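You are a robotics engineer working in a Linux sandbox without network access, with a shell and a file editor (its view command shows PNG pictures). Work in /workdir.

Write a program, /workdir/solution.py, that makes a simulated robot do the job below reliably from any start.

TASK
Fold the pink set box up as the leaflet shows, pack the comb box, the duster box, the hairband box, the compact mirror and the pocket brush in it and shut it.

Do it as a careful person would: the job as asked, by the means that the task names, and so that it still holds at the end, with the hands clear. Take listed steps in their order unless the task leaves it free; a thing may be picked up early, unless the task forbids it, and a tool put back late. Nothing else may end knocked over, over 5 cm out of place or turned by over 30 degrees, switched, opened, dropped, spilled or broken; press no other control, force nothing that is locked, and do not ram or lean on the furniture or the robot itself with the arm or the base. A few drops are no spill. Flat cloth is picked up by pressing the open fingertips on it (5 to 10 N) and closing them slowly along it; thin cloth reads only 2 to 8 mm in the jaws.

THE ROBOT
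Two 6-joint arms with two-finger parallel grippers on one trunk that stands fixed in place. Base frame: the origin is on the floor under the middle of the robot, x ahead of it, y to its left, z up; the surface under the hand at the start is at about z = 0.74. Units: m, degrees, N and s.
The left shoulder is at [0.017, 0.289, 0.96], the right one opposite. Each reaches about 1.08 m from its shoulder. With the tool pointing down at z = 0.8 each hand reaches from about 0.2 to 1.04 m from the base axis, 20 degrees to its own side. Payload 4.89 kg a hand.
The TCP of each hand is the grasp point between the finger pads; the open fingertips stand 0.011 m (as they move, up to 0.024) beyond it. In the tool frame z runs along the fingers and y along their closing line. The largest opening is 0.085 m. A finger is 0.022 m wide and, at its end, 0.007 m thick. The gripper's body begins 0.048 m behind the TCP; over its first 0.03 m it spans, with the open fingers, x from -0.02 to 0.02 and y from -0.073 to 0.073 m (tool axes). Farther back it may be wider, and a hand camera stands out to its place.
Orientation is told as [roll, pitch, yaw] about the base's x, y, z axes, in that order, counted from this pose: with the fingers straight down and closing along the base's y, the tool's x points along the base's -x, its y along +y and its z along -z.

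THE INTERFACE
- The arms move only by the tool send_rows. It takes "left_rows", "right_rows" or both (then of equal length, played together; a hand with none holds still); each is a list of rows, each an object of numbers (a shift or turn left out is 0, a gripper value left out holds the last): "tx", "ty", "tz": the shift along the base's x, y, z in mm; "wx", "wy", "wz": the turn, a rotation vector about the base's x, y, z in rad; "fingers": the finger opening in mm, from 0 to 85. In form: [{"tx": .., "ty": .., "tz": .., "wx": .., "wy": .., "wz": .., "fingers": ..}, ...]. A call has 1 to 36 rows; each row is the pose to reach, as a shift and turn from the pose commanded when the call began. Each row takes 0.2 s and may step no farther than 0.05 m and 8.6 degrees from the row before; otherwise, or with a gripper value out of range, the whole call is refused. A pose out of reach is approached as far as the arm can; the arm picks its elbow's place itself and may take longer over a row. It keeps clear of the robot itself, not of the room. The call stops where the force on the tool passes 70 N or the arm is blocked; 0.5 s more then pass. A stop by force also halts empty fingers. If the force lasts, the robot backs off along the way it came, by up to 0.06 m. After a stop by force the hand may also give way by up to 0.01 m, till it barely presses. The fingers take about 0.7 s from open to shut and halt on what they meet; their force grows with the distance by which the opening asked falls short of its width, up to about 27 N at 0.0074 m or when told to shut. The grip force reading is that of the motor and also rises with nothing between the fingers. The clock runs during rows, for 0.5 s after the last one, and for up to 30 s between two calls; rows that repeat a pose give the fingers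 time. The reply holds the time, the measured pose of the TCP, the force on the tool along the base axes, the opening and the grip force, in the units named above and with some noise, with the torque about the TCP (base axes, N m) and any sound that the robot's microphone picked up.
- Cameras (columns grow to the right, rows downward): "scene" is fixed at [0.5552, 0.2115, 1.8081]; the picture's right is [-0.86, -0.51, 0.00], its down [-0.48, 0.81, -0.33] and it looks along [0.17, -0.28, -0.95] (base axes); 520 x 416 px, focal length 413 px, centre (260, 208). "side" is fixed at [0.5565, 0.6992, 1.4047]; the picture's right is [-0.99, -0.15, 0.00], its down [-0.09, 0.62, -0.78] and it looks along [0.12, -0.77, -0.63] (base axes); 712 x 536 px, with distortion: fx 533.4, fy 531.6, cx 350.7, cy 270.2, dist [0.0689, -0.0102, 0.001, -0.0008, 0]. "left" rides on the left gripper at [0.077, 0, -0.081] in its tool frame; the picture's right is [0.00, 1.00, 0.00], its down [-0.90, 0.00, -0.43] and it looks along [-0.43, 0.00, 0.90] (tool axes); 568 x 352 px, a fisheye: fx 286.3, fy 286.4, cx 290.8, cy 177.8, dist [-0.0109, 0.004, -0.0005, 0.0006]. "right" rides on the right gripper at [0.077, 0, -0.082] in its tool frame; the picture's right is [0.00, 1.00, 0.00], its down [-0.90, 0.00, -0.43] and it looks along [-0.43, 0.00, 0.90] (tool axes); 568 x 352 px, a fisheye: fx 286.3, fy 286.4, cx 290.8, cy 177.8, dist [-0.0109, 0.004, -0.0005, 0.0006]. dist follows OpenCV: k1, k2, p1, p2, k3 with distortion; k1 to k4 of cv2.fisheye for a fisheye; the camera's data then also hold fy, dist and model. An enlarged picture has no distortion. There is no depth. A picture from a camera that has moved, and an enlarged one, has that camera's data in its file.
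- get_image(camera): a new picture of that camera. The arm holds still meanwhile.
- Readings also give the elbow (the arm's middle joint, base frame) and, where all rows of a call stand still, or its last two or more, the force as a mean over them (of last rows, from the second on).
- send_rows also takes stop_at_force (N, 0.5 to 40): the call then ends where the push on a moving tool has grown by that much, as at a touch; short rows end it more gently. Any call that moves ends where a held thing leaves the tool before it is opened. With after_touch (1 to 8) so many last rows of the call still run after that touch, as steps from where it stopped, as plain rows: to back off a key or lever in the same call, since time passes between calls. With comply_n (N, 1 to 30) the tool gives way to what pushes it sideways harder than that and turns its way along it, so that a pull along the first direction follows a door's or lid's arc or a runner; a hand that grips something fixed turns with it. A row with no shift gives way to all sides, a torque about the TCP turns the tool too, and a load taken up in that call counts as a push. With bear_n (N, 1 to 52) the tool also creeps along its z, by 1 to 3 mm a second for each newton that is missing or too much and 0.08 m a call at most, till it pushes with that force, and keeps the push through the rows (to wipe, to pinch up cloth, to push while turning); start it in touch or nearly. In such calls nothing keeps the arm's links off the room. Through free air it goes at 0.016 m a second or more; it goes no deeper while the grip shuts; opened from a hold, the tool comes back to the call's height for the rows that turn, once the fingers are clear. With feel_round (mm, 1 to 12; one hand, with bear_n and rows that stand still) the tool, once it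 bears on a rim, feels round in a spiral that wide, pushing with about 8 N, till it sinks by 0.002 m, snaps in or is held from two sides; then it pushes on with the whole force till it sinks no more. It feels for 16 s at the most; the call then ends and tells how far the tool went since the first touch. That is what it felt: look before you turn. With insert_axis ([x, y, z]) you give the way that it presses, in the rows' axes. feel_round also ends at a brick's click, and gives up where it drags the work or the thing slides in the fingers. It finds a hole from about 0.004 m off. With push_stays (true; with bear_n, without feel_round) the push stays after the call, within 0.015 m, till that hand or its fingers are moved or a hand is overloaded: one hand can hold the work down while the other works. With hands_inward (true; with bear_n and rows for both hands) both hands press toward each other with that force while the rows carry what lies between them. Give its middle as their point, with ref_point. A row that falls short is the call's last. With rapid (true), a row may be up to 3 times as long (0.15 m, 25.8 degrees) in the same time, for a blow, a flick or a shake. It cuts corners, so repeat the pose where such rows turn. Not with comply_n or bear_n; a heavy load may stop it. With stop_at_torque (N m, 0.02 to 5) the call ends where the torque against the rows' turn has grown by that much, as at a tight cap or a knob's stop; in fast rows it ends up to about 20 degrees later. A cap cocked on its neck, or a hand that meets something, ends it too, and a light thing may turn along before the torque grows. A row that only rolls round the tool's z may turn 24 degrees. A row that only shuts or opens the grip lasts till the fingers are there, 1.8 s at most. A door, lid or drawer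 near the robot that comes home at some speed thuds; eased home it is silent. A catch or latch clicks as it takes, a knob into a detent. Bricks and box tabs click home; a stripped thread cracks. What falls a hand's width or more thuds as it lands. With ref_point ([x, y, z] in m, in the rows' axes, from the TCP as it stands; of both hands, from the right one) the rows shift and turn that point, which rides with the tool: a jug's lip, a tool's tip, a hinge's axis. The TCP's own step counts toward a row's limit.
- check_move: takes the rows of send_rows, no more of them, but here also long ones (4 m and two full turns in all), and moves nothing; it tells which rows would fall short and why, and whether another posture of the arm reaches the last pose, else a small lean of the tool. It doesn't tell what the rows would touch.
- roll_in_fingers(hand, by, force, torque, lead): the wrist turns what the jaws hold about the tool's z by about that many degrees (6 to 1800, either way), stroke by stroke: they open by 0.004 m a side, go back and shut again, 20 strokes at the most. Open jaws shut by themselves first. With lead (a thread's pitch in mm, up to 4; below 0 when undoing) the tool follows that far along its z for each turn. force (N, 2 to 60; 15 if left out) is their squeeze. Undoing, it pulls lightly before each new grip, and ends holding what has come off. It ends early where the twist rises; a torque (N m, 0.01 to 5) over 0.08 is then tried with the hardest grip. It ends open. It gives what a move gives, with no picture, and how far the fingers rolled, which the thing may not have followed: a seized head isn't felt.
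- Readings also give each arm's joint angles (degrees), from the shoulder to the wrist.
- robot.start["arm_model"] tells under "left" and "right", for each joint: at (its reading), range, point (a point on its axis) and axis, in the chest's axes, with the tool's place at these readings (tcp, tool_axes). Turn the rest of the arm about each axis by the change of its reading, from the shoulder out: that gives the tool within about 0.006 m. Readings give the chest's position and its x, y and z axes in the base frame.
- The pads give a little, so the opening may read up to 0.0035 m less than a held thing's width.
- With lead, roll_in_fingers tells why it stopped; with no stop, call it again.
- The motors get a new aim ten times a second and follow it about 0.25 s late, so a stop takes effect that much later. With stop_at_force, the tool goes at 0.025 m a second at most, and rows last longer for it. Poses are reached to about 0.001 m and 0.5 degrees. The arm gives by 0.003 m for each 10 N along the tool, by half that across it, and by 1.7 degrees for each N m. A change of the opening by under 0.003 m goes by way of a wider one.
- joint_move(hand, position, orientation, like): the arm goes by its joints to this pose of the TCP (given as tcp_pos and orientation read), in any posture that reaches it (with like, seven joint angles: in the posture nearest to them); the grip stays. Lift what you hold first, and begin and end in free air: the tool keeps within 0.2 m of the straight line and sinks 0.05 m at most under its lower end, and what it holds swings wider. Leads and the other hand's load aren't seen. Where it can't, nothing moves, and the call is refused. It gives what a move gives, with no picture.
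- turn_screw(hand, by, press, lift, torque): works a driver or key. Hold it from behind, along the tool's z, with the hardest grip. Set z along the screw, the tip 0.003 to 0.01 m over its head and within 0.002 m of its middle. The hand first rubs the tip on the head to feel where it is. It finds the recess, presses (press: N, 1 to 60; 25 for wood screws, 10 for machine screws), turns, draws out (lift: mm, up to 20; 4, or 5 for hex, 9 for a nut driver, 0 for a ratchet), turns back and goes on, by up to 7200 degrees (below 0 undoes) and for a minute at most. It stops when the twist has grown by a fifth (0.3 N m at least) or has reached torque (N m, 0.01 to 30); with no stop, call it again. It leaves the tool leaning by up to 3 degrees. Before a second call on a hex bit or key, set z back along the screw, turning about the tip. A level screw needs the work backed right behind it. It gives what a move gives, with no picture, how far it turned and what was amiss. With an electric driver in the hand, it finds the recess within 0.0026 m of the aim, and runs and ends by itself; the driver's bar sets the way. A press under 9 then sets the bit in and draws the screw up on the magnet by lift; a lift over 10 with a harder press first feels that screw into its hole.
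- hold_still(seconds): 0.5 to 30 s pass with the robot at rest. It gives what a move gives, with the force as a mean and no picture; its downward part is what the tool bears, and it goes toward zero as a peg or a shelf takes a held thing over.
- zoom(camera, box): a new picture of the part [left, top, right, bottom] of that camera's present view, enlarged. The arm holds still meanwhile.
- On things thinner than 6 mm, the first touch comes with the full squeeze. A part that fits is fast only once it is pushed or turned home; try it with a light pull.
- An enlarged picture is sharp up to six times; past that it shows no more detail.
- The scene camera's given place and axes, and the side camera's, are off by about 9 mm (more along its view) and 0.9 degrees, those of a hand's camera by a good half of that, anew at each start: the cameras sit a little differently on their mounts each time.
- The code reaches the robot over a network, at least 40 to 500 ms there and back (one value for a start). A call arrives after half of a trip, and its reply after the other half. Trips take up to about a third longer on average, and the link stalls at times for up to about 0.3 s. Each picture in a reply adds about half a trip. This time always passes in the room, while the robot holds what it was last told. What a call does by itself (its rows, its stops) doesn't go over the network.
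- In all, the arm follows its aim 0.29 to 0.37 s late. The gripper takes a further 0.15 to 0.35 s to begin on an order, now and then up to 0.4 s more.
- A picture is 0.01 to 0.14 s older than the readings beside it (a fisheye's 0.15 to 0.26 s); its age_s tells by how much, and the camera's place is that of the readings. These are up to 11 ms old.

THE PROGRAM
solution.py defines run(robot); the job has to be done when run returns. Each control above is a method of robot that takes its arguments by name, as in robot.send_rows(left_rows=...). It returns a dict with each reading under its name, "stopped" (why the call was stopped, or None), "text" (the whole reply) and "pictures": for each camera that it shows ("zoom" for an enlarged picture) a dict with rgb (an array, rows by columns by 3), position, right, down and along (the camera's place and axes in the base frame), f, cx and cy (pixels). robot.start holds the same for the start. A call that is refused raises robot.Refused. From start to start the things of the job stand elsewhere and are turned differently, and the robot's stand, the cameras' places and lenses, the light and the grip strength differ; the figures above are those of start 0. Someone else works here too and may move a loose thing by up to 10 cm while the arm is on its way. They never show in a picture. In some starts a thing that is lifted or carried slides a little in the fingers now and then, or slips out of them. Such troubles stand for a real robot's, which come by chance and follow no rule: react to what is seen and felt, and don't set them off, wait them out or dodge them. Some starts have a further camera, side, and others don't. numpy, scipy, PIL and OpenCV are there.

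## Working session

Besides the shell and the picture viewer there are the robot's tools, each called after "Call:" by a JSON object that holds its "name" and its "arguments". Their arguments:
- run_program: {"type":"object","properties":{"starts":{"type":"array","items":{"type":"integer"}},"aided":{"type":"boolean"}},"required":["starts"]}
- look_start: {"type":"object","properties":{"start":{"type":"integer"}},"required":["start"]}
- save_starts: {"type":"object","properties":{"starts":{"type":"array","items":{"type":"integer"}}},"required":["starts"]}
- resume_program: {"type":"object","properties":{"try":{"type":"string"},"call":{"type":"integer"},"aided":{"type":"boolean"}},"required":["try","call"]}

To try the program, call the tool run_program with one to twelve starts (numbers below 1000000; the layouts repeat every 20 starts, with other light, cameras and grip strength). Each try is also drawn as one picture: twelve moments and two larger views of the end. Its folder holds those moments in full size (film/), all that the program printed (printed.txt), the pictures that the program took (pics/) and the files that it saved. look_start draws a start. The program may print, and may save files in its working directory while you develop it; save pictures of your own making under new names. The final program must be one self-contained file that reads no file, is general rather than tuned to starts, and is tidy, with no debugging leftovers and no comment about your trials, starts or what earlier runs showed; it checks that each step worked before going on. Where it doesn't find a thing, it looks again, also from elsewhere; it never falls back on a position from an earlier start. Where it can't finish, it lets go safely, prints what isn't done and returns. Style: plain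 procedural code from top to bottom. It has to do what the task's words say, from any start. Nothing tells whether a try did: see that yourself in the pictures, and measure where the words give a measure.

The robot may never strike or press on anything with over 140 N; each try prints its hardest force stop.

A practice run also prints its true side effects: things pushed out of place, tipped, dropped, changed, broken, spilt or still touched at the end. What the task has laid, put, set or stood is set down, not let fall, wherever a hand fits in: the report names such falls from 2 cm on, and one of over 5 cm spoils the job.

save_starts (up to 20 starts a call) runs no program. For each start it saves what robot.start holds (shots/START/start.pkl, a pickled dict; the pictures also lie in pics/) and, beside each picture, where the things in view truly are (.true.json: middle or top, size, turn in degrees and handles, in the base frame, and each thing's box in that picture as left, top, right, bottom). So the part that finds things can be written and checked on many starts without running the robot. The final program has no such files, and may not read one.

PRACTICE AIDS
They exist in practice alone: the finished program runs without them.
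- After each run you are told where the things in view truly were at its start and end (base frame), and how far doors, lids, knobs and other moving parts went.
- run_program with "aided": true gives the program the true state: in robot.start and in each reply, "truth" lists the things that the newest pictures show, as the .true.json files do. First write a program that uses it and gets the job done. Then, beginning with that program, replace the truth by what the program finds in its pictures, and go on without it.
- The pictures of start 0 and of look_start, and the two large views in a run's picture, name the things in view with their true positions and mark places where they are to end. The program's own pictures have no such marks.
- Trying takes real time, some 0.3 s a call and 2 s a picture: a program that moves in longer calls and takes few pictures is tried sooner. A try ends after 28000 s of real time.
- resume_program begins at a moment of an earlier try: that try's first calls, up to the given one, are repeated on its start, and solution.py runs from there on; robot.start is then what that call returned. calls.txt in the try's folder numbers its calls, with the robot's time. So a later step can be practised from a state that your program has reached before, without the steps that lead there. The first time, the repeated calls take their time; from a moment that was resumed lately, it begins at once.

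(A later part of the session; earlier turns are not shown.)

```bash
cd /workdir; ls; ls src dev; wc -l src/*.py; cat src/a_model.py src/b_vision.py
```

```text
__pycache__
dev
pics
runs
shots
solution.py
src
start0
dev:
a.png
b.png
cam.py
e1.py
e10.py
e11.py
e12.py
e13.py
e14.py
e15.py
e16.py
e17.py
e18.py
e19.py
e2.py
e20.py
e21.py
e22.py
e23.py
e24.py
e25.py
e3.py
e4.py
e5.py
e6.py
e7.py
e8.py
e9.py
ed.py
f.py
geom.py
lg.py
lib.py
mk.sh
mk2.sh
off.py
rec.py
rect.py
sheet.py
survey.py
t1.py
t10.py
t11.py
t12.py
t13.py
t14.py
t15.py
t2.py
t3.py
t4.py
t5.py
t6.py
t7.py
t8.py
t9.py
tl.sh
wrap.py
wrap2.py

src:
a_model.py
b_vision.py
c_motion.py
d_survey.py
e_items.py
f_room.py
g_fold.py
h_close.py
x_survey.py
y_start.py
z_run.py
  148 src/a_model.py
  214 src/b_vision.py
  176 src/c_motion.py
  114 src/d_survey.py
  139 src/e_items.py
   86 src/f_room.py
  202 src/g_fold.py
   80 src/h_close.py
   16 src/x_survey.py
   11 src/y_start.py
   44 src/z_run.py
 1230 total
"""Fold the pink set box, pack the five travel items in it and shut it.

Lengths are in mm and angles in degrees. Work points are given in the box frame: the origin is on
the table under the middle of the box's base, X points away from the robot, Y toward the lid, Z up.
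The "front" hand works on the side of the front wall, the "back" hand on the side of the lid.
"""
import re

import cv2
import numpy as np
from scipy.ndimage import (binary_closing, binary_fill_holes, binary_opening, distance_transform_edt, label,
                           map_coordinates)
from scipy.spatial.transform import Rotation

UP = np.array([0.0, 0.0, 1.0])
HANDS = ('left', 'right')
ARM_BASE = {'left': np.array([60.0, 420.0]), 'right': np.array([60.0, -420.0])}
TOOL_DOWN = np.diag([-1.0, 1.0, -1.0])
NEAR, FRONT, BACK = (-1, 0, 0), (0, -1, 0), (0, 1, 0)
SIDES = {'far': 1, 'near': -1}
MAP_MIDDLE, MAP_HALF, MAP_CELL = np.array([700.0, 0.0]), 800, 5

# What is known so far: x, y and heading of each thing, each crease's angle, each camera's mounting
# error, and how high the item that is being looked at is lifted.
EST = {}
# The robot, its last reply, the hands' roles and the poses last commanded.
STATE = {}


class Failed(Exception):
    """A step cannot be finished."""


def sind(angle):
    return np.sin(np.radians(angle))


def cosd(angle):
    return np.cos(np.radians(angle))


def unit(vector):
    return np.asarray(vector, float) / np.linalg.norm(vector)


def heading(vector):
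    return np.degrees(np.arctan2(vector[1], vector[0]))


def wrap(angle):
    return (angle + 180) % 360 - 180


# ---------------------------------------------------------------- shapes of the box and the items

def both_sides(half):
    return half + [(-x, y) for x, y in half[::-1]]


# Panel: parent, a point of its crease, the way it points when flat, its outline when flat.
PANELS = {
    'base': (None, (0, 0), (0, 1), both_sides([(106, -84.6), (106, 84.6)])),
    'front wall': ('base', (0, -84.6), (0, -1), both_sides([(106, -84.6), (106, -136.8)])),
    'wall top': ('front wall', (0, -136.8), (0, -1), both_sides([(104.3, -136.8), (104.3, -141.3)])),
    'inner wall': ('wall top', (0, -141.3), (0, -1), both_sides(
        [(104.3, -141.3), (101.5, -192.5), (75, -192.5), (73, -194.8), (44, -194.8), (42, -192.5)])),
    'back wall': ('base', (0, 84.6), (0, 1), both_sides([(106, 84.6), (106, 136.7)])),
    'lid': ('back wall', (0, 136.7), (0, 1), both_sides([(103.5, 136.7), (103.5, 298.6)])),
    'flap': ('lid', (0, 298.6), (0, 1), both_sides([(98, 298.6), (87, 344)])),
}
for side, s in SIDES.items():
    PANELS[side + ' wall'] = ('base', (106 * s, 0), (s, 0), [
        (x * s, y) for x, y in [(106, -82.3), (158.4, -82.3), (158.4, 82.3), (106, 82.3)]])
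    PANELS[side + ' front ear'] = (side + ' wall', (0, -82.3), (0, -1), [
        (x * s, y) for x, y in [(108, -82.3), (108, -143), (147, -143), (156.8, -123), (156.8, -82.3)]])
    PANELS[side + ' back ear'] = (side + ' wall', (0, 82.3), (0, 1), [
        (x * s, y) for x, y in [(108, 82.3), (108, 138.5), (147, 138.5), (156.8, 119), (156.8, 82.3)]])
    PANELS[side + ' wing'] = ('lid', (102.5 * s, 0), (s, 0), [
        (x * s, y) for x, y in [(102.5, 142), (114, 145.5), (125, 152.5), (138, 169), (148, 190), (148, 277.5),
                                (102.5, 293.6)]])


def oblong(length, width):
    return [(length / 2 * x, width / 2 * y) for x, y in ((1, 1), (-1, 1), (-1, -1), (1, -1))]


def oval(length, width, middle=0):
    return [(middle + length / 2 * cosd(a), width / 2 * sind(a)) for a in range(0, 360, 20)]


# Item: length, width and height, and the outlines and heights of its parts.
ITEMS = {
    'comb box': ((96, 30, 16), [(oblong(96, 30), 16)]),
    'duster box': ((84, 28, 26), [(oblong(84, 28), 26)]),
    'hairband box': ((52, 40, 22), [(oblong(52, 40), 22)]),
    'compact mirror': ((55, 55, 17), [(oval(55, 55), 16)]),
    'pocket brush': ((102, 40, 25), [(oval(62, 40, 20), 13), ([(0, 8.5), (-51, 8.5), (-51, -8.5), (0, -8.5)], 13)]),
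}


def frame(thing='box', place=None):
    """Origin and axes of a thing in the base frame."""
    x, y, angle = EST[thing] if place is None else place
    along, across = np.array([cosd(angle), sind(angle), 0]), np.array([sind(angle), -cosd(angle), 0])
    axes = (across * STATE['mirror'], along) if thing == 'box' else (along, -across)
    return np.array([x, y, STATE['table']]), np.column_stack(axes + (UP,))


def to_base(points, thing='box', place=None):
    origin, axes = frame(thing, place)
    return origin + np.asarray(points, float) @ axes.T


def to_work(points, place=None):
    origin, axes = frame('box', place)
    return (np.asarray(points, float) - origin) @ axes


def beads(corners, spacing=5):
    """Points all round a polygon."""
    corners = np.asarray(corners, float)
    return np.vstack([np.linspace(a, b, int(np.linalg.norm(b - a) / spacing) + 1, endpoint=False)
                      for a, b in zip(corners, np.roll(corners, -1, axis=0))])


PANEL_BEADS = {name: beads([(x, y, 0) for x, y in panel[3]]) for name, panel in PANELS.items()}
ITEM_BEADS = {name: [] for name in ITEMS}
for name, (_, parts) in ITEMS.items():
    for corners, height in parts:
        ITEM_BEADS[name] += [beads([(x, y, z) for x, y in corners], 3) for z in np.linspace(0, height, 4)]


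def faces(thing):
    """The thing's flat faces in the base frame, as it is believed to lie and to be folded."""
    if thing != 'box':
        return [to_base(points + UP * EST['lift'], thing) for points in ITEM_BEADS[thing]]
    placed = {None: (np.eye(3), 0.85 * UP)}
    for name, (parent, crease, outward, _) in PANELS.items():
        turn = cv2.Rodrigues(np.radians(EST[name][0]) * np.array([outward[1], -outward[0], 0.0]))[0]
        rotation, shift = placed[parent]
        crease = np.array(crease + (0,), float)
        placed[name] = (rotation @ turn, shift + rotation @ (crease - turn @ crease))
    return [to_base(PANEL_BEADS[name] @ placed[name][0].T + placed[name][1]) for name in PANELS]


def set_folds(angles):
    EST.update({name: np.array([float(angle)]) for name, angle in angles.items()})


# ---------------------------------------------------------------- pictures

def project(picture, points):
    """Pixels of base-frame points, allowing for the camera's mounting error."""
    error = EST[picture['camera']]
    axes = np.column_stack([picture['right'], picture['down'], picture['along']])
    origin = 1000 * np.asarray(picture['position']) + axes @ error[:3]
    seen = (points - origin) @ (axes @ cv2.Rodrigues(np.radians(error[3:]))[0])
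    if picture.get('model') == 'fisheye':
        radius = np.hypot(seen[..., 0], seen[..., 1]) + 1e-9
        angle = np.arctan2(radius, seen[..., 2])
        scale = angle * np.polyval(list(picture['dist'])[::-1] + [1], angle ** 2) / radius
    else:
        scale = 1 / seen[..., 2]
    return seen[..., :2] * scale[..., None] * [picture['f'], picture.get('fy', picture['f'])] + [
        picture['cx'] - 0.5, picture['cy'] - 0.5]


def sample(image, pixels):
    return cv2.remap(image.astype(np.float32), pixels.astype(np.float32), None, cv2.INTER_LINEAR)


def tints(picture):
    """Brightness, magenta against green, and red against blue, of each pixel."""
    if 'tints' not in picture:
        smooth = cv2.GaussianBlur(picture['rgb'].astype(np.float32), (0, 0), 0.8)
        red, green, blue = np.moveaxis(np.log(smooth + 4), 2, 0)
        picture['tints'] = smooth.max(axis=2), (red + blue) / 2 - green, red - blue
    return picture['tints']


def filled_hull(mask):
    image = np.zeros(mask.shape, np.uint8)
    if mask.any():
        cv2.fillConvexPoly(image, cv2.convexHull(cv2.findNonZero(mask.astype(np.uint8))), 1)
    return image > 0


def grown(mask, size):
    return cv2.dilate(mask.astype(np.uint8), np.ones((2 * size + 1, 2 * size + 1))) > 0


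def colour_mask(picture, thing):
    """The pixels whose colour the thing may have. Glare turns an item white; the card's cut edges are thin and white."""
    neutral = STATE['neutral'][picture['camera']]
    if (thing, neutral) in picture:
        return picture[thing, neutral]
    bright, magenta, warm = tints(picture)
    teal = (bright > 70) & (magenta < -0.15) & (warm < neutral - 0.45)
    green = (magenta < -0.1) & (bright > 22) & (bright < 150) & ~teal
    pink = (magenta > 0.07) & (warm > neutral + 0.08) & (bright > 70)
    pink |= (magenta > 0.13) & (warm > neutral + 0.15) & (bright > 40) | (magenta > 0.02) & (bright > 245)
    light = bright > (min(170, 1.7 * np.median(bright[green])) if green.any() else 120)
    not_blue, not_yellow = warm > min(neutral, 0) - 0.15, warm < max(neutral, 0) + 0.13
    white = light & (np.abs(magenta) < 0.06) & not_blue & not_yellow
    thin = cv2.morphologyEx(picture['rgb'][..., 1], cv2.MORPH_TOPHAT, np.ones((11, 11))) > 35
    mask = {
        'table': green,
        'box': pink | thin & grown(pink, 6) & (magenta > -0.06),
        'leaflet': light & (np.abs(magenta) < 0.08),
        'comb box': white,
        'duster box': light & (magenta < 0.04) & not_blue & ((magenta > -0.18) | (warm > neutral + 0.2)),
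        'hairband box': white | (np.abs(magenta + 0.03) < 0.1) & (bright > 45) & (warm < neutral - 0.35 + 0.25 * light),
        'compact mirror': (bright > 70) & (magenta > 0.09) & (warm < neutral),
        'pocket brush': teal,
    }[thing]
    if thing == 'pocket brush':
        labels, count = label(grown(teal, 14))
        for group in range(1, count + 1):
            mask = mask | grown(filled_hull(teal & (labels == group)), 2) & ~green & ~(pink & light)
    if thing in ITEMS:
        mask = ~grown(~grown(mask, 1), 1)
        gaps = label(~mask)[0]
        mask |= np.bincount(gaps.ravel())[gaps] < 5000
    picture[thing, neutral] = mask
    return mask


def silhouette(picture, thing):
    image = np.zeros(picture['rgb'].shape[:2], np.uint8)
    for face in faces(thing):
        cv2.fillPoly(image, [np.round(16 * project(picture, face)).astype(np.int32)], 1, shift=4)
    return image


def find_edges(picture, thing, reach):
    """Match the thing's expected outline to the picture.

    Gives the matched points' indices, their outward normals, the pixels where the edge
    really is, and how many points were looked for, leaving out those that something hides.
    """
    rings = [project(picture, face) for face in faces(thing)]
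    pixels = np.vstack(rings)
    normals = np.vstack([np.roll(ring, -1, axis=0) - ring for ring in rings])[:, ::-1] * [1, -1]
    normals /= np.linalg.norm(normals, axis=1, keepdims=True) + 1e-9
    covered = sample(silhouette(picture, thing), pixels[:, None] + normals[:, None] * np.array([[-3], [3]])) > 0.3
    normals[covered[:, 1]] *= -1
    in_view = ((pixels > 6) & (pixels < np.array(picture['rgb'].shape[1::-1]) - 7)).all(axis=1)
    index = np.flatnonzero((covered[:, 0] != covered[:, 1]) & in_view)
    if not len(index):
        return index, normals[index], pixels[index], 0
    steps = np.arange(-reach - 3, reach + 3.1, 0.5)
    probes = pixels[index, None] + normals[index, None] * steps[:, None]
    mask = colour_mask(picture, thing)
    inside = sample(mask, probes)
    level = sample(picture['rgb'][..., 0] / 255 if thing == 'box' else cv2.blur(mask * 1.0, (3, 3)), probes)
    drop = (level[:, 4:-8] - level[:, 8:-4]) * (inside[:, :-12] > 0.5) * (inside[:, 12:] < 0.5)
    steps = steps[6:-6]
    best = np.argmax(drop * (1 - 0.5 * np.abs(steps) / reach), axis=1)
    weight = np.clip(drop, 0, 1) ** 2 * (np.abs(steps - steps[best, None]) <= 1.5)
    offset = (weight @ steps) / (weight.sum(axis=1) + 1e-9)
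    found = drop[np.arange(len(best)), best] > 0.08
    edge = pixels[index] + normals[index] * offset[:, None]
    plain = sample(mask | colour_mask(picture, 'table'), probes[:, 2 * reach:2 * reach + 7:3]).min(axis=1) > 0.5
    return index[found], normals[index][found], edge[found], (found | plain).sum()


def fit(thing, pictures, free, reaches=(12, 8, 5, 3, 3)):
    """Adjust the free estimates (name: how far off each number may be) till the outline fits.

    Gives the share of the outline in view that the pictures bear out.
    """
    slots = [(name, i) for name, spread in free.items() for i in range(len(spread))]
    spread = np.concatenate(list(free.values())).astype(float)
    EST.update({name: EST[name].copy() for name in free})
    moved, support = np.zeros(len(slots)), 0
    for reach in reaches:
        matches = [find_edges(picture, thing, reach) for picture in pictures]

        def misfit():
            points = np.vstack(faces(thing))
            return np.concatenate([((project(picture, points[index]) - edge) * normals).sum(axis=1)
                                   for picture, (index, normals, edge, _) in zip(pictures, matches)])

        errors = misfit()
        slopes = np.zeros((len(errors), len(slots)))
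        for k, (name, i) in enumerate(slots):
            EST[name][i] += 0.01
            slopes[:, k] = (misfit() - errors) / 0.01
            EST[name][i] -= 0.01
        step = np.zeros(len(slots))
        for scale in (reach / 2, reach / 3, reach / 4, reach / 5):
            weighted = slopes.T / (1 + ((errors + slopes @ step) / scale) ** 2) ** 2 / (1 + reach / 3)
            step = -np.linalg.solve(weighted @ slopes + np.diag(spread ** -2), weighted @ errors + moved / spread ** 2)
        for (name, i), change in zip(slots, step):
            EST[name][i] += change
        moved += step
        support = (np.abs(errors + slopes @ step) < 1.5).sum() / max(20, sum(match[3] for match in matches))
    return support


def mismatch(picture):
    """How many pixels show card where none is expected, or the table where card is expected."""
    drawn = silhouette(picture, 'box') > 0
    return (colour_mask(picture, 'box') & ~drawn).sum() + (colour_mask(picture, 'table') & drawn).sum()


def plan_grid(middle, half, spacing, height):
    """Base-frame points of a square, level grid."""
    ticks = np.arange(-half, half + 1, spacing)
    x, y = np.meshgrid(middle[0] + ticks, middle[1] + ticks)
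    return np.dstack([x, y, np.full(x.shape, STATE['table'] + height)])


def middle_and_axis(points):
    spread = np.cov(points[:, :2].T)
    return points[:, :2].mean(axis=0), heading([spread[0, 0] - spread[1, 1], 2 * spread[0, 1]]) / 2


def may_lie_at(name, point):
    """An item lies on the table, not on the leaflet's face and not where another one is."""
    others = [np.linalg.norm(EST[item][:2] - point) for item in STATE['found'] - {name}]
    return clearance('edge', point) > 0 and clearance('leaflet', point) > 0 and min(others, default=99) > 20


def overlap(picture, name):
    """How well an item's expected outline covers the patch of its colour there, from 0 to 1."""
    drawn, labels = silhouette(picture, name) > 0, label(colour_mask(picture, name))[0]
    patch = labels == np.bincount(labels[drawn], minlength=2)[1:].argmax() + 1
    return (drawn & patch).sum() / max(1, (drawn | patch).sum())


def search(thing, picture, middle, half):
    """Look for the thing anywhere within half of middle. Gives the support for the best place found."""
    if thing == 'box':
        spacing, height, area, reaches = 4, 0, 110000, (30, 24, 18, 12, 8, 5, 3, 3)
    else:
        length, breadth, tall = ITEMS[thing][0]
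        spacing, height, area, reaches = 1.5, tall / 2, length * breadth, (10, 7, 5, 3, 3)
    grid = plan_grid(middle, half, spacing, height)
    pixels = project(picture, grid)
    labels = label(sample(colour_mask(picture, thing), pixels) > 0.5)[0]
    sizes = np.bincount(labels.ravel()) * spacing ** 2 / area
    best, best_place = 0, EST[thing]
    for blob in np.flatnonzero((sizes[1:] > 0.15) & (sizes[1:] < 2.5)) + 1:
        centre, axis = middle_and_axis(grid[labels == blob])
        if thing != 'box' and not may_lie_at(thing, centre):
            continue
        around = plan_grid(centre, 100 * spacing, 2 * spacing, height)
        for angle in (axis, axis + 180, best_place[2]):
            EST[thing] = np.array([centre[0], centre[1], angle])
            for _ in range(2):
                drawn = around[sample(silhouette(picture, thing), project(picture, around)) > 0.5]
                if len(drawn):
                    EST[thing][:2] += centre - drawn[:, :2].mean(axis=0)
            support = fit(thing, [picture], {thing: (50, 50, 30)}, reaches)
            if thing != 'box':
                support = overlap(picture, thing)
            if support > best:
                best, best_place = support, EST[thing]
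    EST[thing] = best_place
    return best
```

```bash
cd /workdir; cat src/c_motion.py src/d_survey.py
```

```text
# ---------------------------------------------------------------- moving the hands

def other(hand):
    return HANDS[hand == 'left']


def own_side(hand):
    return FRONT if hand == STATE['front'] else BACK


def tip_length(opening):
    """How far the fingertips stand beyond the TCP."""
    return 24 - 13 * (opening / 85) ** 2.2


def measured(hand):
    reply = STATE['reply']
    turn = Rotation.from_euler('xyz', reply[hand + '_orientation'], degrees=True).as_matrix()
    return 1000 * np.array(reply[hand + '_tcp_pos']), turn @ TOOL_DOWN


def width(hand):
    return 1000 * STATE['reply'][hand + '_width']


def force(hand):
    return np.array(STATE['reply'].get(hand + '_mean force', STATE['reply'][hand + '_ft_force']))


def base_pose(point, along=-UP, camera=NEAR, opening=0, tips=None):
    """Pose (TCP, axes, opening) with the fingertips at point, as they stand at the opening tips."""
    z = unit(along)
    x = unit(np.asarray(camera) - z * (z @ camera))
    return point - z * tip_length(opening if tips is None else tips), np.column_stack([x, np.cross(z, x), z]), opening


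def pose(point, along=-UP, camera=NEAR, opening=0, tips=None, place=None):
    """The same, given in the box frame."""
    axes = frame('box', place)[1]
    return base_pose(to_base(point, 'box', place), axes @ along, axes @ camera, opening, tips)


def tip_height(target):
    return (target[0] + target[1][:, 2] * tip_length(target[2]))[2] - STATE['table']


def raised(target, height):
    return (target[0] + UP * max(0, height - tip_height(target)),) + target[1:]


def opened(hand, opening):
    return STATE[hand][:2] + (opening,)


def between(start, end, share):
    turn = Rotation.from_matrix(end[1] @ start[1].T).as_rotvec()
    return start[0] + (end[0] - start[0]) * share, Rotation.from_rotvec(turn * share).as_matrix() @ start[1], end[2]


def in_steps(start, way, step):
    poses = []
    for end in way:
        turn = np.degrees(Rotation.from_matrix(end[1] @ start[1].T).magnitude())
        count = max(1, int(np.ceil(max(np.linalg.norm(end[0] - start[0]) / step, turn / 8.4))))
        poses += [between(start, end, (i + 1) / count) for i in range(count)]
        start = end
    return poses


def as_row(start, end):
    turn = Rotation.from_matrix(end[1] @ start[1].T).as_rotvec()
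    return dict(zip(('tx', 'ty', 'tz', 'wx', 'wy', 'wz', 'fingers'), map(float, (*(end[0] - start[0]), *turn, end[2]))))


def move(ways, step=45, **options):
    """Take each hand through its list of poses, step mm a row. Gives the text of the replies."""
    paths = {hand: in_steps(STATE[hand], way, step) for hand, way in ways.items()}
    text = ''
    while any(paths.values()):
        count = min(36, max(map(len, paths.values())))
        rows = {hand: (path + (path[-1:] or [STATE[hand]]) * count)[:count] for hand, path in paths.items()}
        reply = STATE['reply'] = STATE['robot'].send_rows(
            **{hand + '_rows': [as_row(STATE[hand], end) for end in part] for hand, part in rows.items()}, **options)
        text += reply['text']
        STATE.update({hand: part[-1] for hand, part in rows.items()})
        if not reply['stopped'] and 'out of reach' not in reply['text']:
            paths = {hand: path[count:] for hand, path in paths.items()}
            continue
        if reply['stopped'] and 'stop_at_force' in options and 'held thing' not in reply['text']:
            break
        wanted = {hand: STATE[hand] for hand in HANDS}
        STATE.update({hand: measured(hand) + (STATE[hand][2],) for hand in HANDS})
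        if 'held thing' not in reply['text']:
            raise Failed(reply['stopped'] or 'a pose was out of reach')
        if STATE['carrying'] or text.count('held thing') > 3:
            raise Failed('it slipped out of the fingers')
        row = int(re.search(r'in row (\d+)', reply['text']).group(1)) - 1
        paths = {hand: in_steps(STATE[hand], paths.get(hand, [])[row:] or [wanted[hand]], 48) for hand in HANDS}
    return text


def feel_down(hand, target, limit=4):
    """Go slowly to the target. Gives whether something was touched on the way."""
    begin = STATE[hand]
    move({hand: [target]}, step=4, stop_at_force=limit)
    if not STATE['reply']['stopped']:
        return False
    way = target[0] - begin[0]
    STATE[hand] = between(begin, target, (measured(hand)[0] - begin[0]) @ way / (way @ way))
    return True


def wait(seconds):
    STATE['reply'] = STATE['robot'].hold_still(seconds=seconds)


def take(camera):
    """A picture. A hand hangs free for it, which also shows how far it is off the pose commanded."""
    if camera in HANDS:
        STATE[camera] = between(STATE[camera], measured(camera) + STATE[camera][2:], 0.5)
    return dict(STATE['robot'].get_image(camera=camera)['pictures'][camera], camera=camera)


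def take_scene():
    """The scene camera's whole view at double size, put together from four enlarged quarters."""
    rows, columns = STATE['robot'].start['pictures']['scene']['rgb'].shape[:2]
    tiles = [[STATE['robot'].zoom(camera='scene', box=[left, top, left + columns // 2, top + rows // 2])
              ['pictures']['zoom'] for left in (0, columns // 2)] for top in (0, rows // 2)]
    return dict(tiles[0][0], camera='scene', rgb=np.vstack([np.hstack([tile['rgb'] for tile in row]) for row in tiles]))


def clearance(layer, points):
    """Distance of base-frame points from the table's edge or from the leaflet."""
    if layer not in STATE:
        return np.full(np.shape(points)[:-1], 1000.0)
    cells = (np.asarray(points)[..., :2] - MAP_MIDDLE + MAP_HALF) / MAP_CELL
    return map_coordinates(STATE[layer], [cells[..., 1].ravel(), cells[..., 0].ravel()], order=1,
                           mode='nearest').reshape(cells.shape[:-1])


def reach(hand, points):
    return np.linalg.norm(np.asarray(points)[..., :2] - ARM_BASE[hand], axis=-1)


def wrist_turn(hand, point, camera):
    """The wrist cannot turn the camera through the side that faces away from the shoulder."""
    return wrap(heading(camera) - heading(ARM_BASE[hand] - point[:2]))


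def travel(hand, target, height=80):
    """Up, across and down to the target: round the leaflet, and the way that the wrist can turn."""
    start, end = raised(STATE[hand], height), raised(target, height)
    point, axes, opening = between(start, end, 0.5)
    turns = [wrist_turn(hand, stop[0], stop[1][:, 0]) for stop in (start, end)]
    if abs(wrap(wrist_turn(hand, point, axes[:, 0]) - np.mean(turns))) > 120:
        axes = np.diag([-1.0, -1.0, 1.0]) @ axes
    needed = min(120, *clearance('leaflet', [start[0], end[0]])) - 3
    for _ in range(8):
        if clearance('leaflet', np.linspace([start[0], end[0]], point, 12)).min() >= needed:
            break
        point = point - [30, 0, 0]
    return [start, (point, axes, opening), end, target]


def park(*hands):
    """Take the hands up and aside, out of each other's way and out of the scene camera's."""
    ways = {}
    for hand in hands:
        STATE['holds'].pop(hand, None)
        aside = np.array([370, 640 * np.sign(ARM_BASE[hand][1]), STATE['table'] + 260])
        if np.linalg.norm(STATE[hand][0] - aside) > 40:
            ways[hand] = travel(hand, base_pose(aside), 120)
    if ways:
        move(ways)


# ---------------------------------------------------------------- finding things

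def locate_box(picture, *loose):
    """Find the box near where it was last seen, with the angles of the loose panels. Gives whether it is there."""
    before = dict(EST)
    for spread, reaches in ((5, (12, 8, 5, 3, 3)), (20, (40, 30, 20, 12, 8, 5, 3, 3))):
        if fit('box', [picture], {'box': (spread, spread, spread / 4), **{name: (8,) for name in loose}}, reaches) > 0.5:
            return True
        EST.update(before)
    return False


def locate_item(name, picture):
    """Find an item where it was last seen or farther off. Gives how well it fits the picture."""
    before = EST[name]
    fit(name, [picture], {name: (8, 8, 10)}, (10, 7, 5, 3, 3))
    support = overlap(picture, name)
    if support < 0.8:
        EST[name] = before
        support = search(name, picture, before, 180)
    return support


def look_for(thing, scene):
    """Find a thing anywhere: in the scene picture, else with the hands' cameras. Gives that picture."""
    if search(thing, scene, (700, 0), 720) > 0.5:
        return scene
    for x, y in ((560, 280), (560, -280), (720, 470), (720, -470), (500, 60)):
        hand = 'left' if y > 0 else 'right'
        view = base_pose(np.array([x, y, STATE['table'] + 300]), opening=85)
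        move({hand: travel(hand, view, 300) + [view] * 2})
        picture = take(hand)
        park(hand)
        if search(thing, picture, (700, 0), 720) > 0.5:
            return picture
    raise Failed(f'the {thing} is nowhere to be seen')


def find_items(scene):
    for name in ITEMS:
        if name not in STATE['packed']:
            look_for(name, scene)
            STATE['found'].add(name)


def map_table(scene):
    """Make the maps of the distance to the table's edge and to the leaflet."""
    pixels = project(scene, plan_grid(MAP_MIDDLE, MAP_HALF, MAP_CELL, 0))
    green = binary_opening(sample(colour_mask(scene, 'table'), pixels) > 0.5, iterations=2)
    labels = label(green)[0]
    table = filled_hull(green & (np.bincount(labels.ravel())[labels] * MAP_CELL ** 2 > 20000))
    STATE['edge'] = MAP_CELL * (distance_transform_edt(table) - distance_transform_edt(~table))
    pale = binary_closing(sample(colour_mask(scene, 'leaflet'), pixels) > 0.5, iterations=2)
    pale &= (STATE['edge'] > 15) & (sample(silhouette(scene, 'box'), pixels) < 0.1)
    labels = label(binary_opening(binary_fill_holes(pale), iterations=2))[0]
    if labels.any():
        sheet = labels == np.bincount(labels.ravel())[1:].argmax() + 1
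        sheet = filled_hull(sheet | np.roll(sheet, 150 // MAP_CELL, axis=1))
        STATE['leaflet'] = MAP_CELL * distance_transform_edt(~sheet)


def note_white(picture):
    """The card's pink tells how warm this camera shows plain white."""
    _, magenta, warm = tints(picture)
    card = (cv2.erode(silhouette(picture, 'box'), np.ones((9, 9))) > 0) & (magenta > 0.07)
    if card.any():
        STATE['neutral'][picture['camera']] = np.median(warm[card]) - 0.23


def measure_table():
    heights = []
    for hand, y, camera in ((STATE['front'], -60, FRONT), (STATE['back'], 70, BACK)):
        move({hand: travel(hand, pose((0, y, 25), camera=camera))})
        if feel_down(hand, pose((0, y, -25), camera=camera)):
            heights.append(measured(hand)[0][2] - tip_length(0) - 1.7)
        move({hand: travel(hand, pose((0, 3 * y, 170), camera=camera))})
    if not heights:
        raise Failed('the fingers do not meet the card')
    STATE['table'] = min(heights)


def calibrate():
    """See the flat blank from several sides: that gives its place and the cameras' mounting errors."""
    front, back = STATE['front'], STATE['back']
    pictures = []
    for x, y_front, y_back, across, lengthwise in ((-20, -110, 290, -1, -1), (-50, -60, 230, -1, 0), (0, -90, 240, 0, 1)):
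        views = {front: pose((x, y_front, 170), camera=(across, -lengthwise, 0), opening=85),
                 back: pose((x, y_back, 170), camera=(across, lengthwise, 0), opening=85)}
        move({hand: travel(hand, view) + [view] * 2 for hand, view in views.items()})
        pictures += [take(front), take(back)]
    mount = (4, 4, 6, 0.4, 0.4, 0.4)
    support = fit('box', pictures, {'box': (25, 25, 2), 'left': mount, 'right': mount}, (30, 24, 18, 12, 8, 5, 3, 3))
    if support < 0.6:
        EST.update({hand: np.zeros(6) for hand in HANDS})
        raise Failed('the views of the blank do not agree')
    for picture in pictures[-2:]:
        note_white(picture)


def survey():
    park(*HANDS)
    note_white(look_for('box', take('scene')))
    EST['box'][2] = wrap(EST['box'][2])
    STATE['mirror'] = np.sign(EST['box'][2])
    STATE['back'], STATE['front'] = HANDS if STATE['mirror'] > 0 else HANDS[::-1]
    measure_table()
    calibrate()
    park(*HANDS)
    scene = take_scene()
    fit('box', [scene], {'scene': (9, 9, 15, 1, 1, 1)}, (36, 28, 20, 12, 8, 5, 3, 3))
    map_table(scene)
    find_items(scene)
```

```bash
cd /workdir; cat src/e_items.py src/f_room.py
```

```text
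# ---------------------------------------------------------------- handling the items

# Item: where along it the fingers take it, how high their tips are then, its place in the box,
# and whether it lies along the front wall there.
PACKING = {
    'comb box': (0, 4, (-38, -2), True),
    'duster box': (0, 11, (-40, -46), True),
    'hairband box': (0, 6, (50, -38), False),
    'compact mirror': (0, 4, (48, 36), False),
    'pocket brush': (18, 4, (-42, 44), True),
}
CARRY_HEIGHT = 72


def plan_grip(name):
    """The hand for an item, the end of the item that its camera is to face, and the way the fingers point."""
    point = to_base((PACKING[name][0], 0, 0), name)
    hand = min(HANDS, key=lambda hand: reach(hand, point))
    outward = unit(np.append(point[:2] - ARM_BASE[hand], 0))
    if name == 'compact mirror':
        EST[name][2] = heading(outward)
    axis = frame(name)[1][:, 0]
    end = min((1, -1), key=lambda end: abs(wrist_turn(hand, point, end * axis))
              + 3 * max(0, 20 - clearance('leaflet', point + 100 * end * axis)))
    lean = np.clip((reach(hand, point) - 900) / 266, 0, 0.6)
    return hand, end, outward * lean - UP * np.sqrt(1 - lean ** 2)


def grip_pose(name, grip, lift, opening, place=None):
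    """The fingers astride the item, lift above the pose in which they take it from the table."""
    _, end, along = grip
    offset, tips = PACKING[name][:2]
    breadth = ITEMS[name][0][1]
    camera = end * frame(name, place)[1][:, 0]
    axes = base_pose(np.zeros(3), along, camera)[1]
    tips = max(tips, 1 + np.abs(axes[2, :2]) @ (11, breadth / 2 + 7))
    return base_pose(to_base((offset, 0, tips + lift), name, place), along, camera, opening, breadth)


def close_in(name):
    """Bring the open fingers just over the item, following it if it has been moved. Gives the grip."""
    _, breadth, tall = ITEMS[name][0]
    for _ in range(8):
        grip = plan_grip(name)
        hand = grip[0]
        park(other(hand))
        way = travel(hand, grip_pose(name, grip, 100, breadth + 24))
        for lift, tolerance in ((100, 25), (tall + 10, 4)):
            expected = EST[name].copy()
            move({hand: way + [grip_pose(name, grip, lift, breadth + 24)] * 3})
            if locate_item(name, take(hand)) < 0.4:
                raise Failed(f'the {name} is not where it was')
            if name == 'compact mirror':
                EST[name][2] = expected[2]
            if np.linalg.norm(EST[name][:2] - expected[:2]) > tolerance or abs(wrap(EST[name][2] - expected[2])) > tolerance:
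                break
            way = []
        else:
            return grip
    raise Failed(f'the {name} does not lie still')


def pick_up(name):
    """Take the item and lift it. Gives the grip."""
    _, breadth, tall = ITEMS[name][0]
    grip = close_in(name)
    hand = grip[0]
    move({hand: [grip_pose(name, grip, tall + 5, breadth + 24)]})
    if feel_down(hand, grip_pose(name, grip, 0, breadth + 24)):
        if tip_height(STATE[hand]) > tall / 2 + 4:
            raise Failed(f'the fingers meet something above the {name}')
        move({hand: [raised(STATE[hand], tip_height(STATE[hand]) + 4)]})
    move({hand: [opened(hand, breadth - 14)] * 2})
    STATE['carrying'] = hand
    if not breadth - 9 < width(hand) < breadth + 6:
        raise Failed(f'the {name} is not between the fingers')
    return grip


def let_go(hand):
    STATE['carrying'] = None
    move({hand: [opened(hand, min(85, width(hand) + 8))] * 2})


def carry(name, grip, place):
    """Bring the held item over the place."""
    hand, breadth = grip[0], ITEMS[name][0][1]
    above = grip_pose(name, grip, CARRY_HEIGHT, breadth - 14, place)
    move({hand: travel(hand, above, tip_height(above)) + [above] * 2}, step=30)
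    if width(hand) < breadth - 11:
        raise Failed('it slipped out of the fingers')


def slide_in_fingers(name, picture, place):
    """How far the held item, which should hang over the place, has slid along the fingers' pads."""
    item = colour_mask(picture, name)
    votes = 1.0 * item - ((colour_mask(picture, 'box') | colour_mask(picture, 'table')) & ~item)
    EST['lift'] = np.array([float(CARRY_HEIGHT)])

    def agreement(slide):
        EST[name] = place + slide
        return votes[silhouette(picture, name) > 0].sum()

    slide = max(np.outer(np.arange(-24, 25), frame(name, place)[1][:, 0]), key=agreement)
    EST.update({name: place + slide, 'lift': np.zeros(1)})
    return slide


def set_down(name, grip, place):
    """Lower the held item till it stands and let go. Gives a picture of it."""
    hand, breadth = grip[0], ITEMS[name][0][1]
    move({hand: [grip_pose(name, grip, CARRY_HEIGHT, breadth - 14, place)] * 2})
    feel_down(hand, grip_pose(name, grip, -4, breadth - 14, place), 3)
    let_go(hand)
    EST[name] = np.array(place)
    move({hand: [raised(STATE[hand], 60)] + [raised(STATE[hand], 100)] * 3}, step=25)
    return take(hand)


def pack(name):
    grip = pick_up(name)
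    hand, end, _ = grip
    _, _, spot, lengthwise = PACKING[name]
    camera = NEAR if lengthwise else own_side(hand)

    def slot():
        return np.append(to_base((*spot, 0))[:2], heading(end * frame()[1] @ camera))

    carry(name, grip, slot())
    picture = take(hand)
    slide = slide_in_fingers(name, picture, slot())
    if not locate_box(picture):
        raise Failed('the box is not where it was')
    picture = set_down(name, grip, slot() - slide)
    if locate_item(name, picture) < 0.5 or np.abs(to_work(np.vstack(faces(name)))[:, :2] / (104, 81)).max() > 1:
        raise Failed(f'the {name} does not lie in the box')
    STATE['packed'].append(name)


# ---------------------------------------------------------------- making room

# Half-widths and Y ranges of the oblongs that the card and the fingers sweep.
WORK_AREA = ((118, -207, 356), (172, -155, 305), (200, -85, -35), (190, 235, 285), (25, -235, 385))
# Outermost points that each hand works at, that face the leaflet, and that need the table under them.
REACHED = {'front': ((176, -60), (202, -122), (0, 200), (0, -215), (50, 40)),
           'back': ((202, 122), (165, 260), (0, 366), (50, -40))}
FAR_SIDE = ((118, -207), (150, -140), (190, -60), (150, 140), (180, 260), (110, 356))
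ON_TABLE = ((-100, -85), (-100, 85), (-60, 290), (0, -215), (0, 366))


def choose_first_wall():
    """The side wall and the hand that can work where the blank lies now.

    A finger cannot get at an edge of the card that lies just along the table's edge.
    """
    def amiss(choice):
        side, hand = choice
        rim, finger = (to_base((x * SIDES[side], 60 * own_side(hand)[1], 0)) for x in (158, 182))
        return np.clip([20 - abs(clearance('edge', rim)), reach(hand, finger) - 905, 25 - clearance('leaflet', finger)],
                       0, None).sum()

    return min(((side, STATE[role]) for side in ('near', 'far') for role in ('front', 'back')), key=amiss)


def choose_place(first_side):
    """The nearest place for the box where the hands can work all round it."""
    now, square = EST['box'], 90 * STATE['mirror']
    near_rims = [(-148, 260)] + [(-158, -60)] * (first_side == 'far')
    shifts = plan_grid((0, 0), 300, 5, 0).reshape(-1, 1, 3) * [1, 1, 0]
    best, best_place = np.inf, now
    for angle in np.append(square + np.arange(-12, 13, 3), np.clip(now[2], square - 15, square + 15)):
        def spots(points, share=1):
            place = (now[0], now[1], now[2] + share * (angle - now[2]))
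            return to_base([(x, y, 0) for x, y in points], 'box', place) + share * shifts

        amiss = [reach(STATE[role], spots(points)) - 885 for role, points in REACHED.items()]
        amiss += [30 - clearance('leaflet', spots(FAR_SIDE)), 10 - clearance('edge', spots(ON_TABLE)),
                  np.minimum(20, clearance('leaflet', spots(FAR_SIDE, 0))) - clearance('leaflet', spots(FAR_SIDE, 0.4)),
                  22 - np.abs(clearance('edge', spots(near_rims)))]
        effort = np.linalg.norm(shifts[:, 0], axis=1) + 2 * abs(angle - now[2])
        cost = effort + 50 * (effort > 0) + 10 * np.hstack(amiss).clip(0).sum(axis=1)
        if cost.min() < best:
            best, best_place = cost.min(), np.append(now[:2] + shifts[cost.argmin(), 0, :2], angle)
    return best_place


def in_work_area(points, goal, margin):
    """Which base-frame points the work would meet, with the box anywhere on its way to the goal."""
    met = np.zeros(len(points), bool)
    for place in np.linspace(EST['box'], goal, 8):
        x, y, _ = to_work(points, place).T
        for half, low, high in WORK_AREA:
            met |= (np.abs(x) < half + margin) & (y > low - margin) & (y < high + margin)
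    return met


def free_spot(name, hand, goal):
    """The nearest place for an item that is within easy reach and out of the way."""
    spots = plan_grid(EST[name], 600, 10, 0).reshape(-1, 3)
    free = (clearance('edge', spots) > 70) & (clearance('leaflet', spots) > 130) & ~in_work_area(spots, goal, 65)
    free &= (reach(hand, spots) > 380) & (reach(hand, spots) < 820)
    for item in ITEMS.keys() - {name}:
        free &= np.linalg.norm(spots[:, :2] - EST[item][:2], axis=1) > 115
    if not free.any():
        raise Failed(f'there is no free spot for the {name}')
    spots = spots[free, :2]
    return np.append(spots[np.linalg.norm(spots - EST[name][:2], axis=1).argmin()], EST[name][2])


def put_aside(name, goal):
    grip = pick_up(name)
    place = free_spot(name, grip[0], goal)
    carry(name, grip, place)
    if locate_item(name, set_down(name, grip, place)) < 0.5:
        raise Failed(f'the {name} is not where it was put')


def make_room(goal):
    """Move the items that lie on the blank, in the way of the work or barely within reach."""
    for name in ITEMS:
        too_far = min(reach(hand, EST[name]) for hand in HANDS) > 895
        if name not in STATE['packed'] and (too_far or in_work_area(np.vstack(faces(name)), goal, 0).any()):
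            put_aside(name, goal)
```

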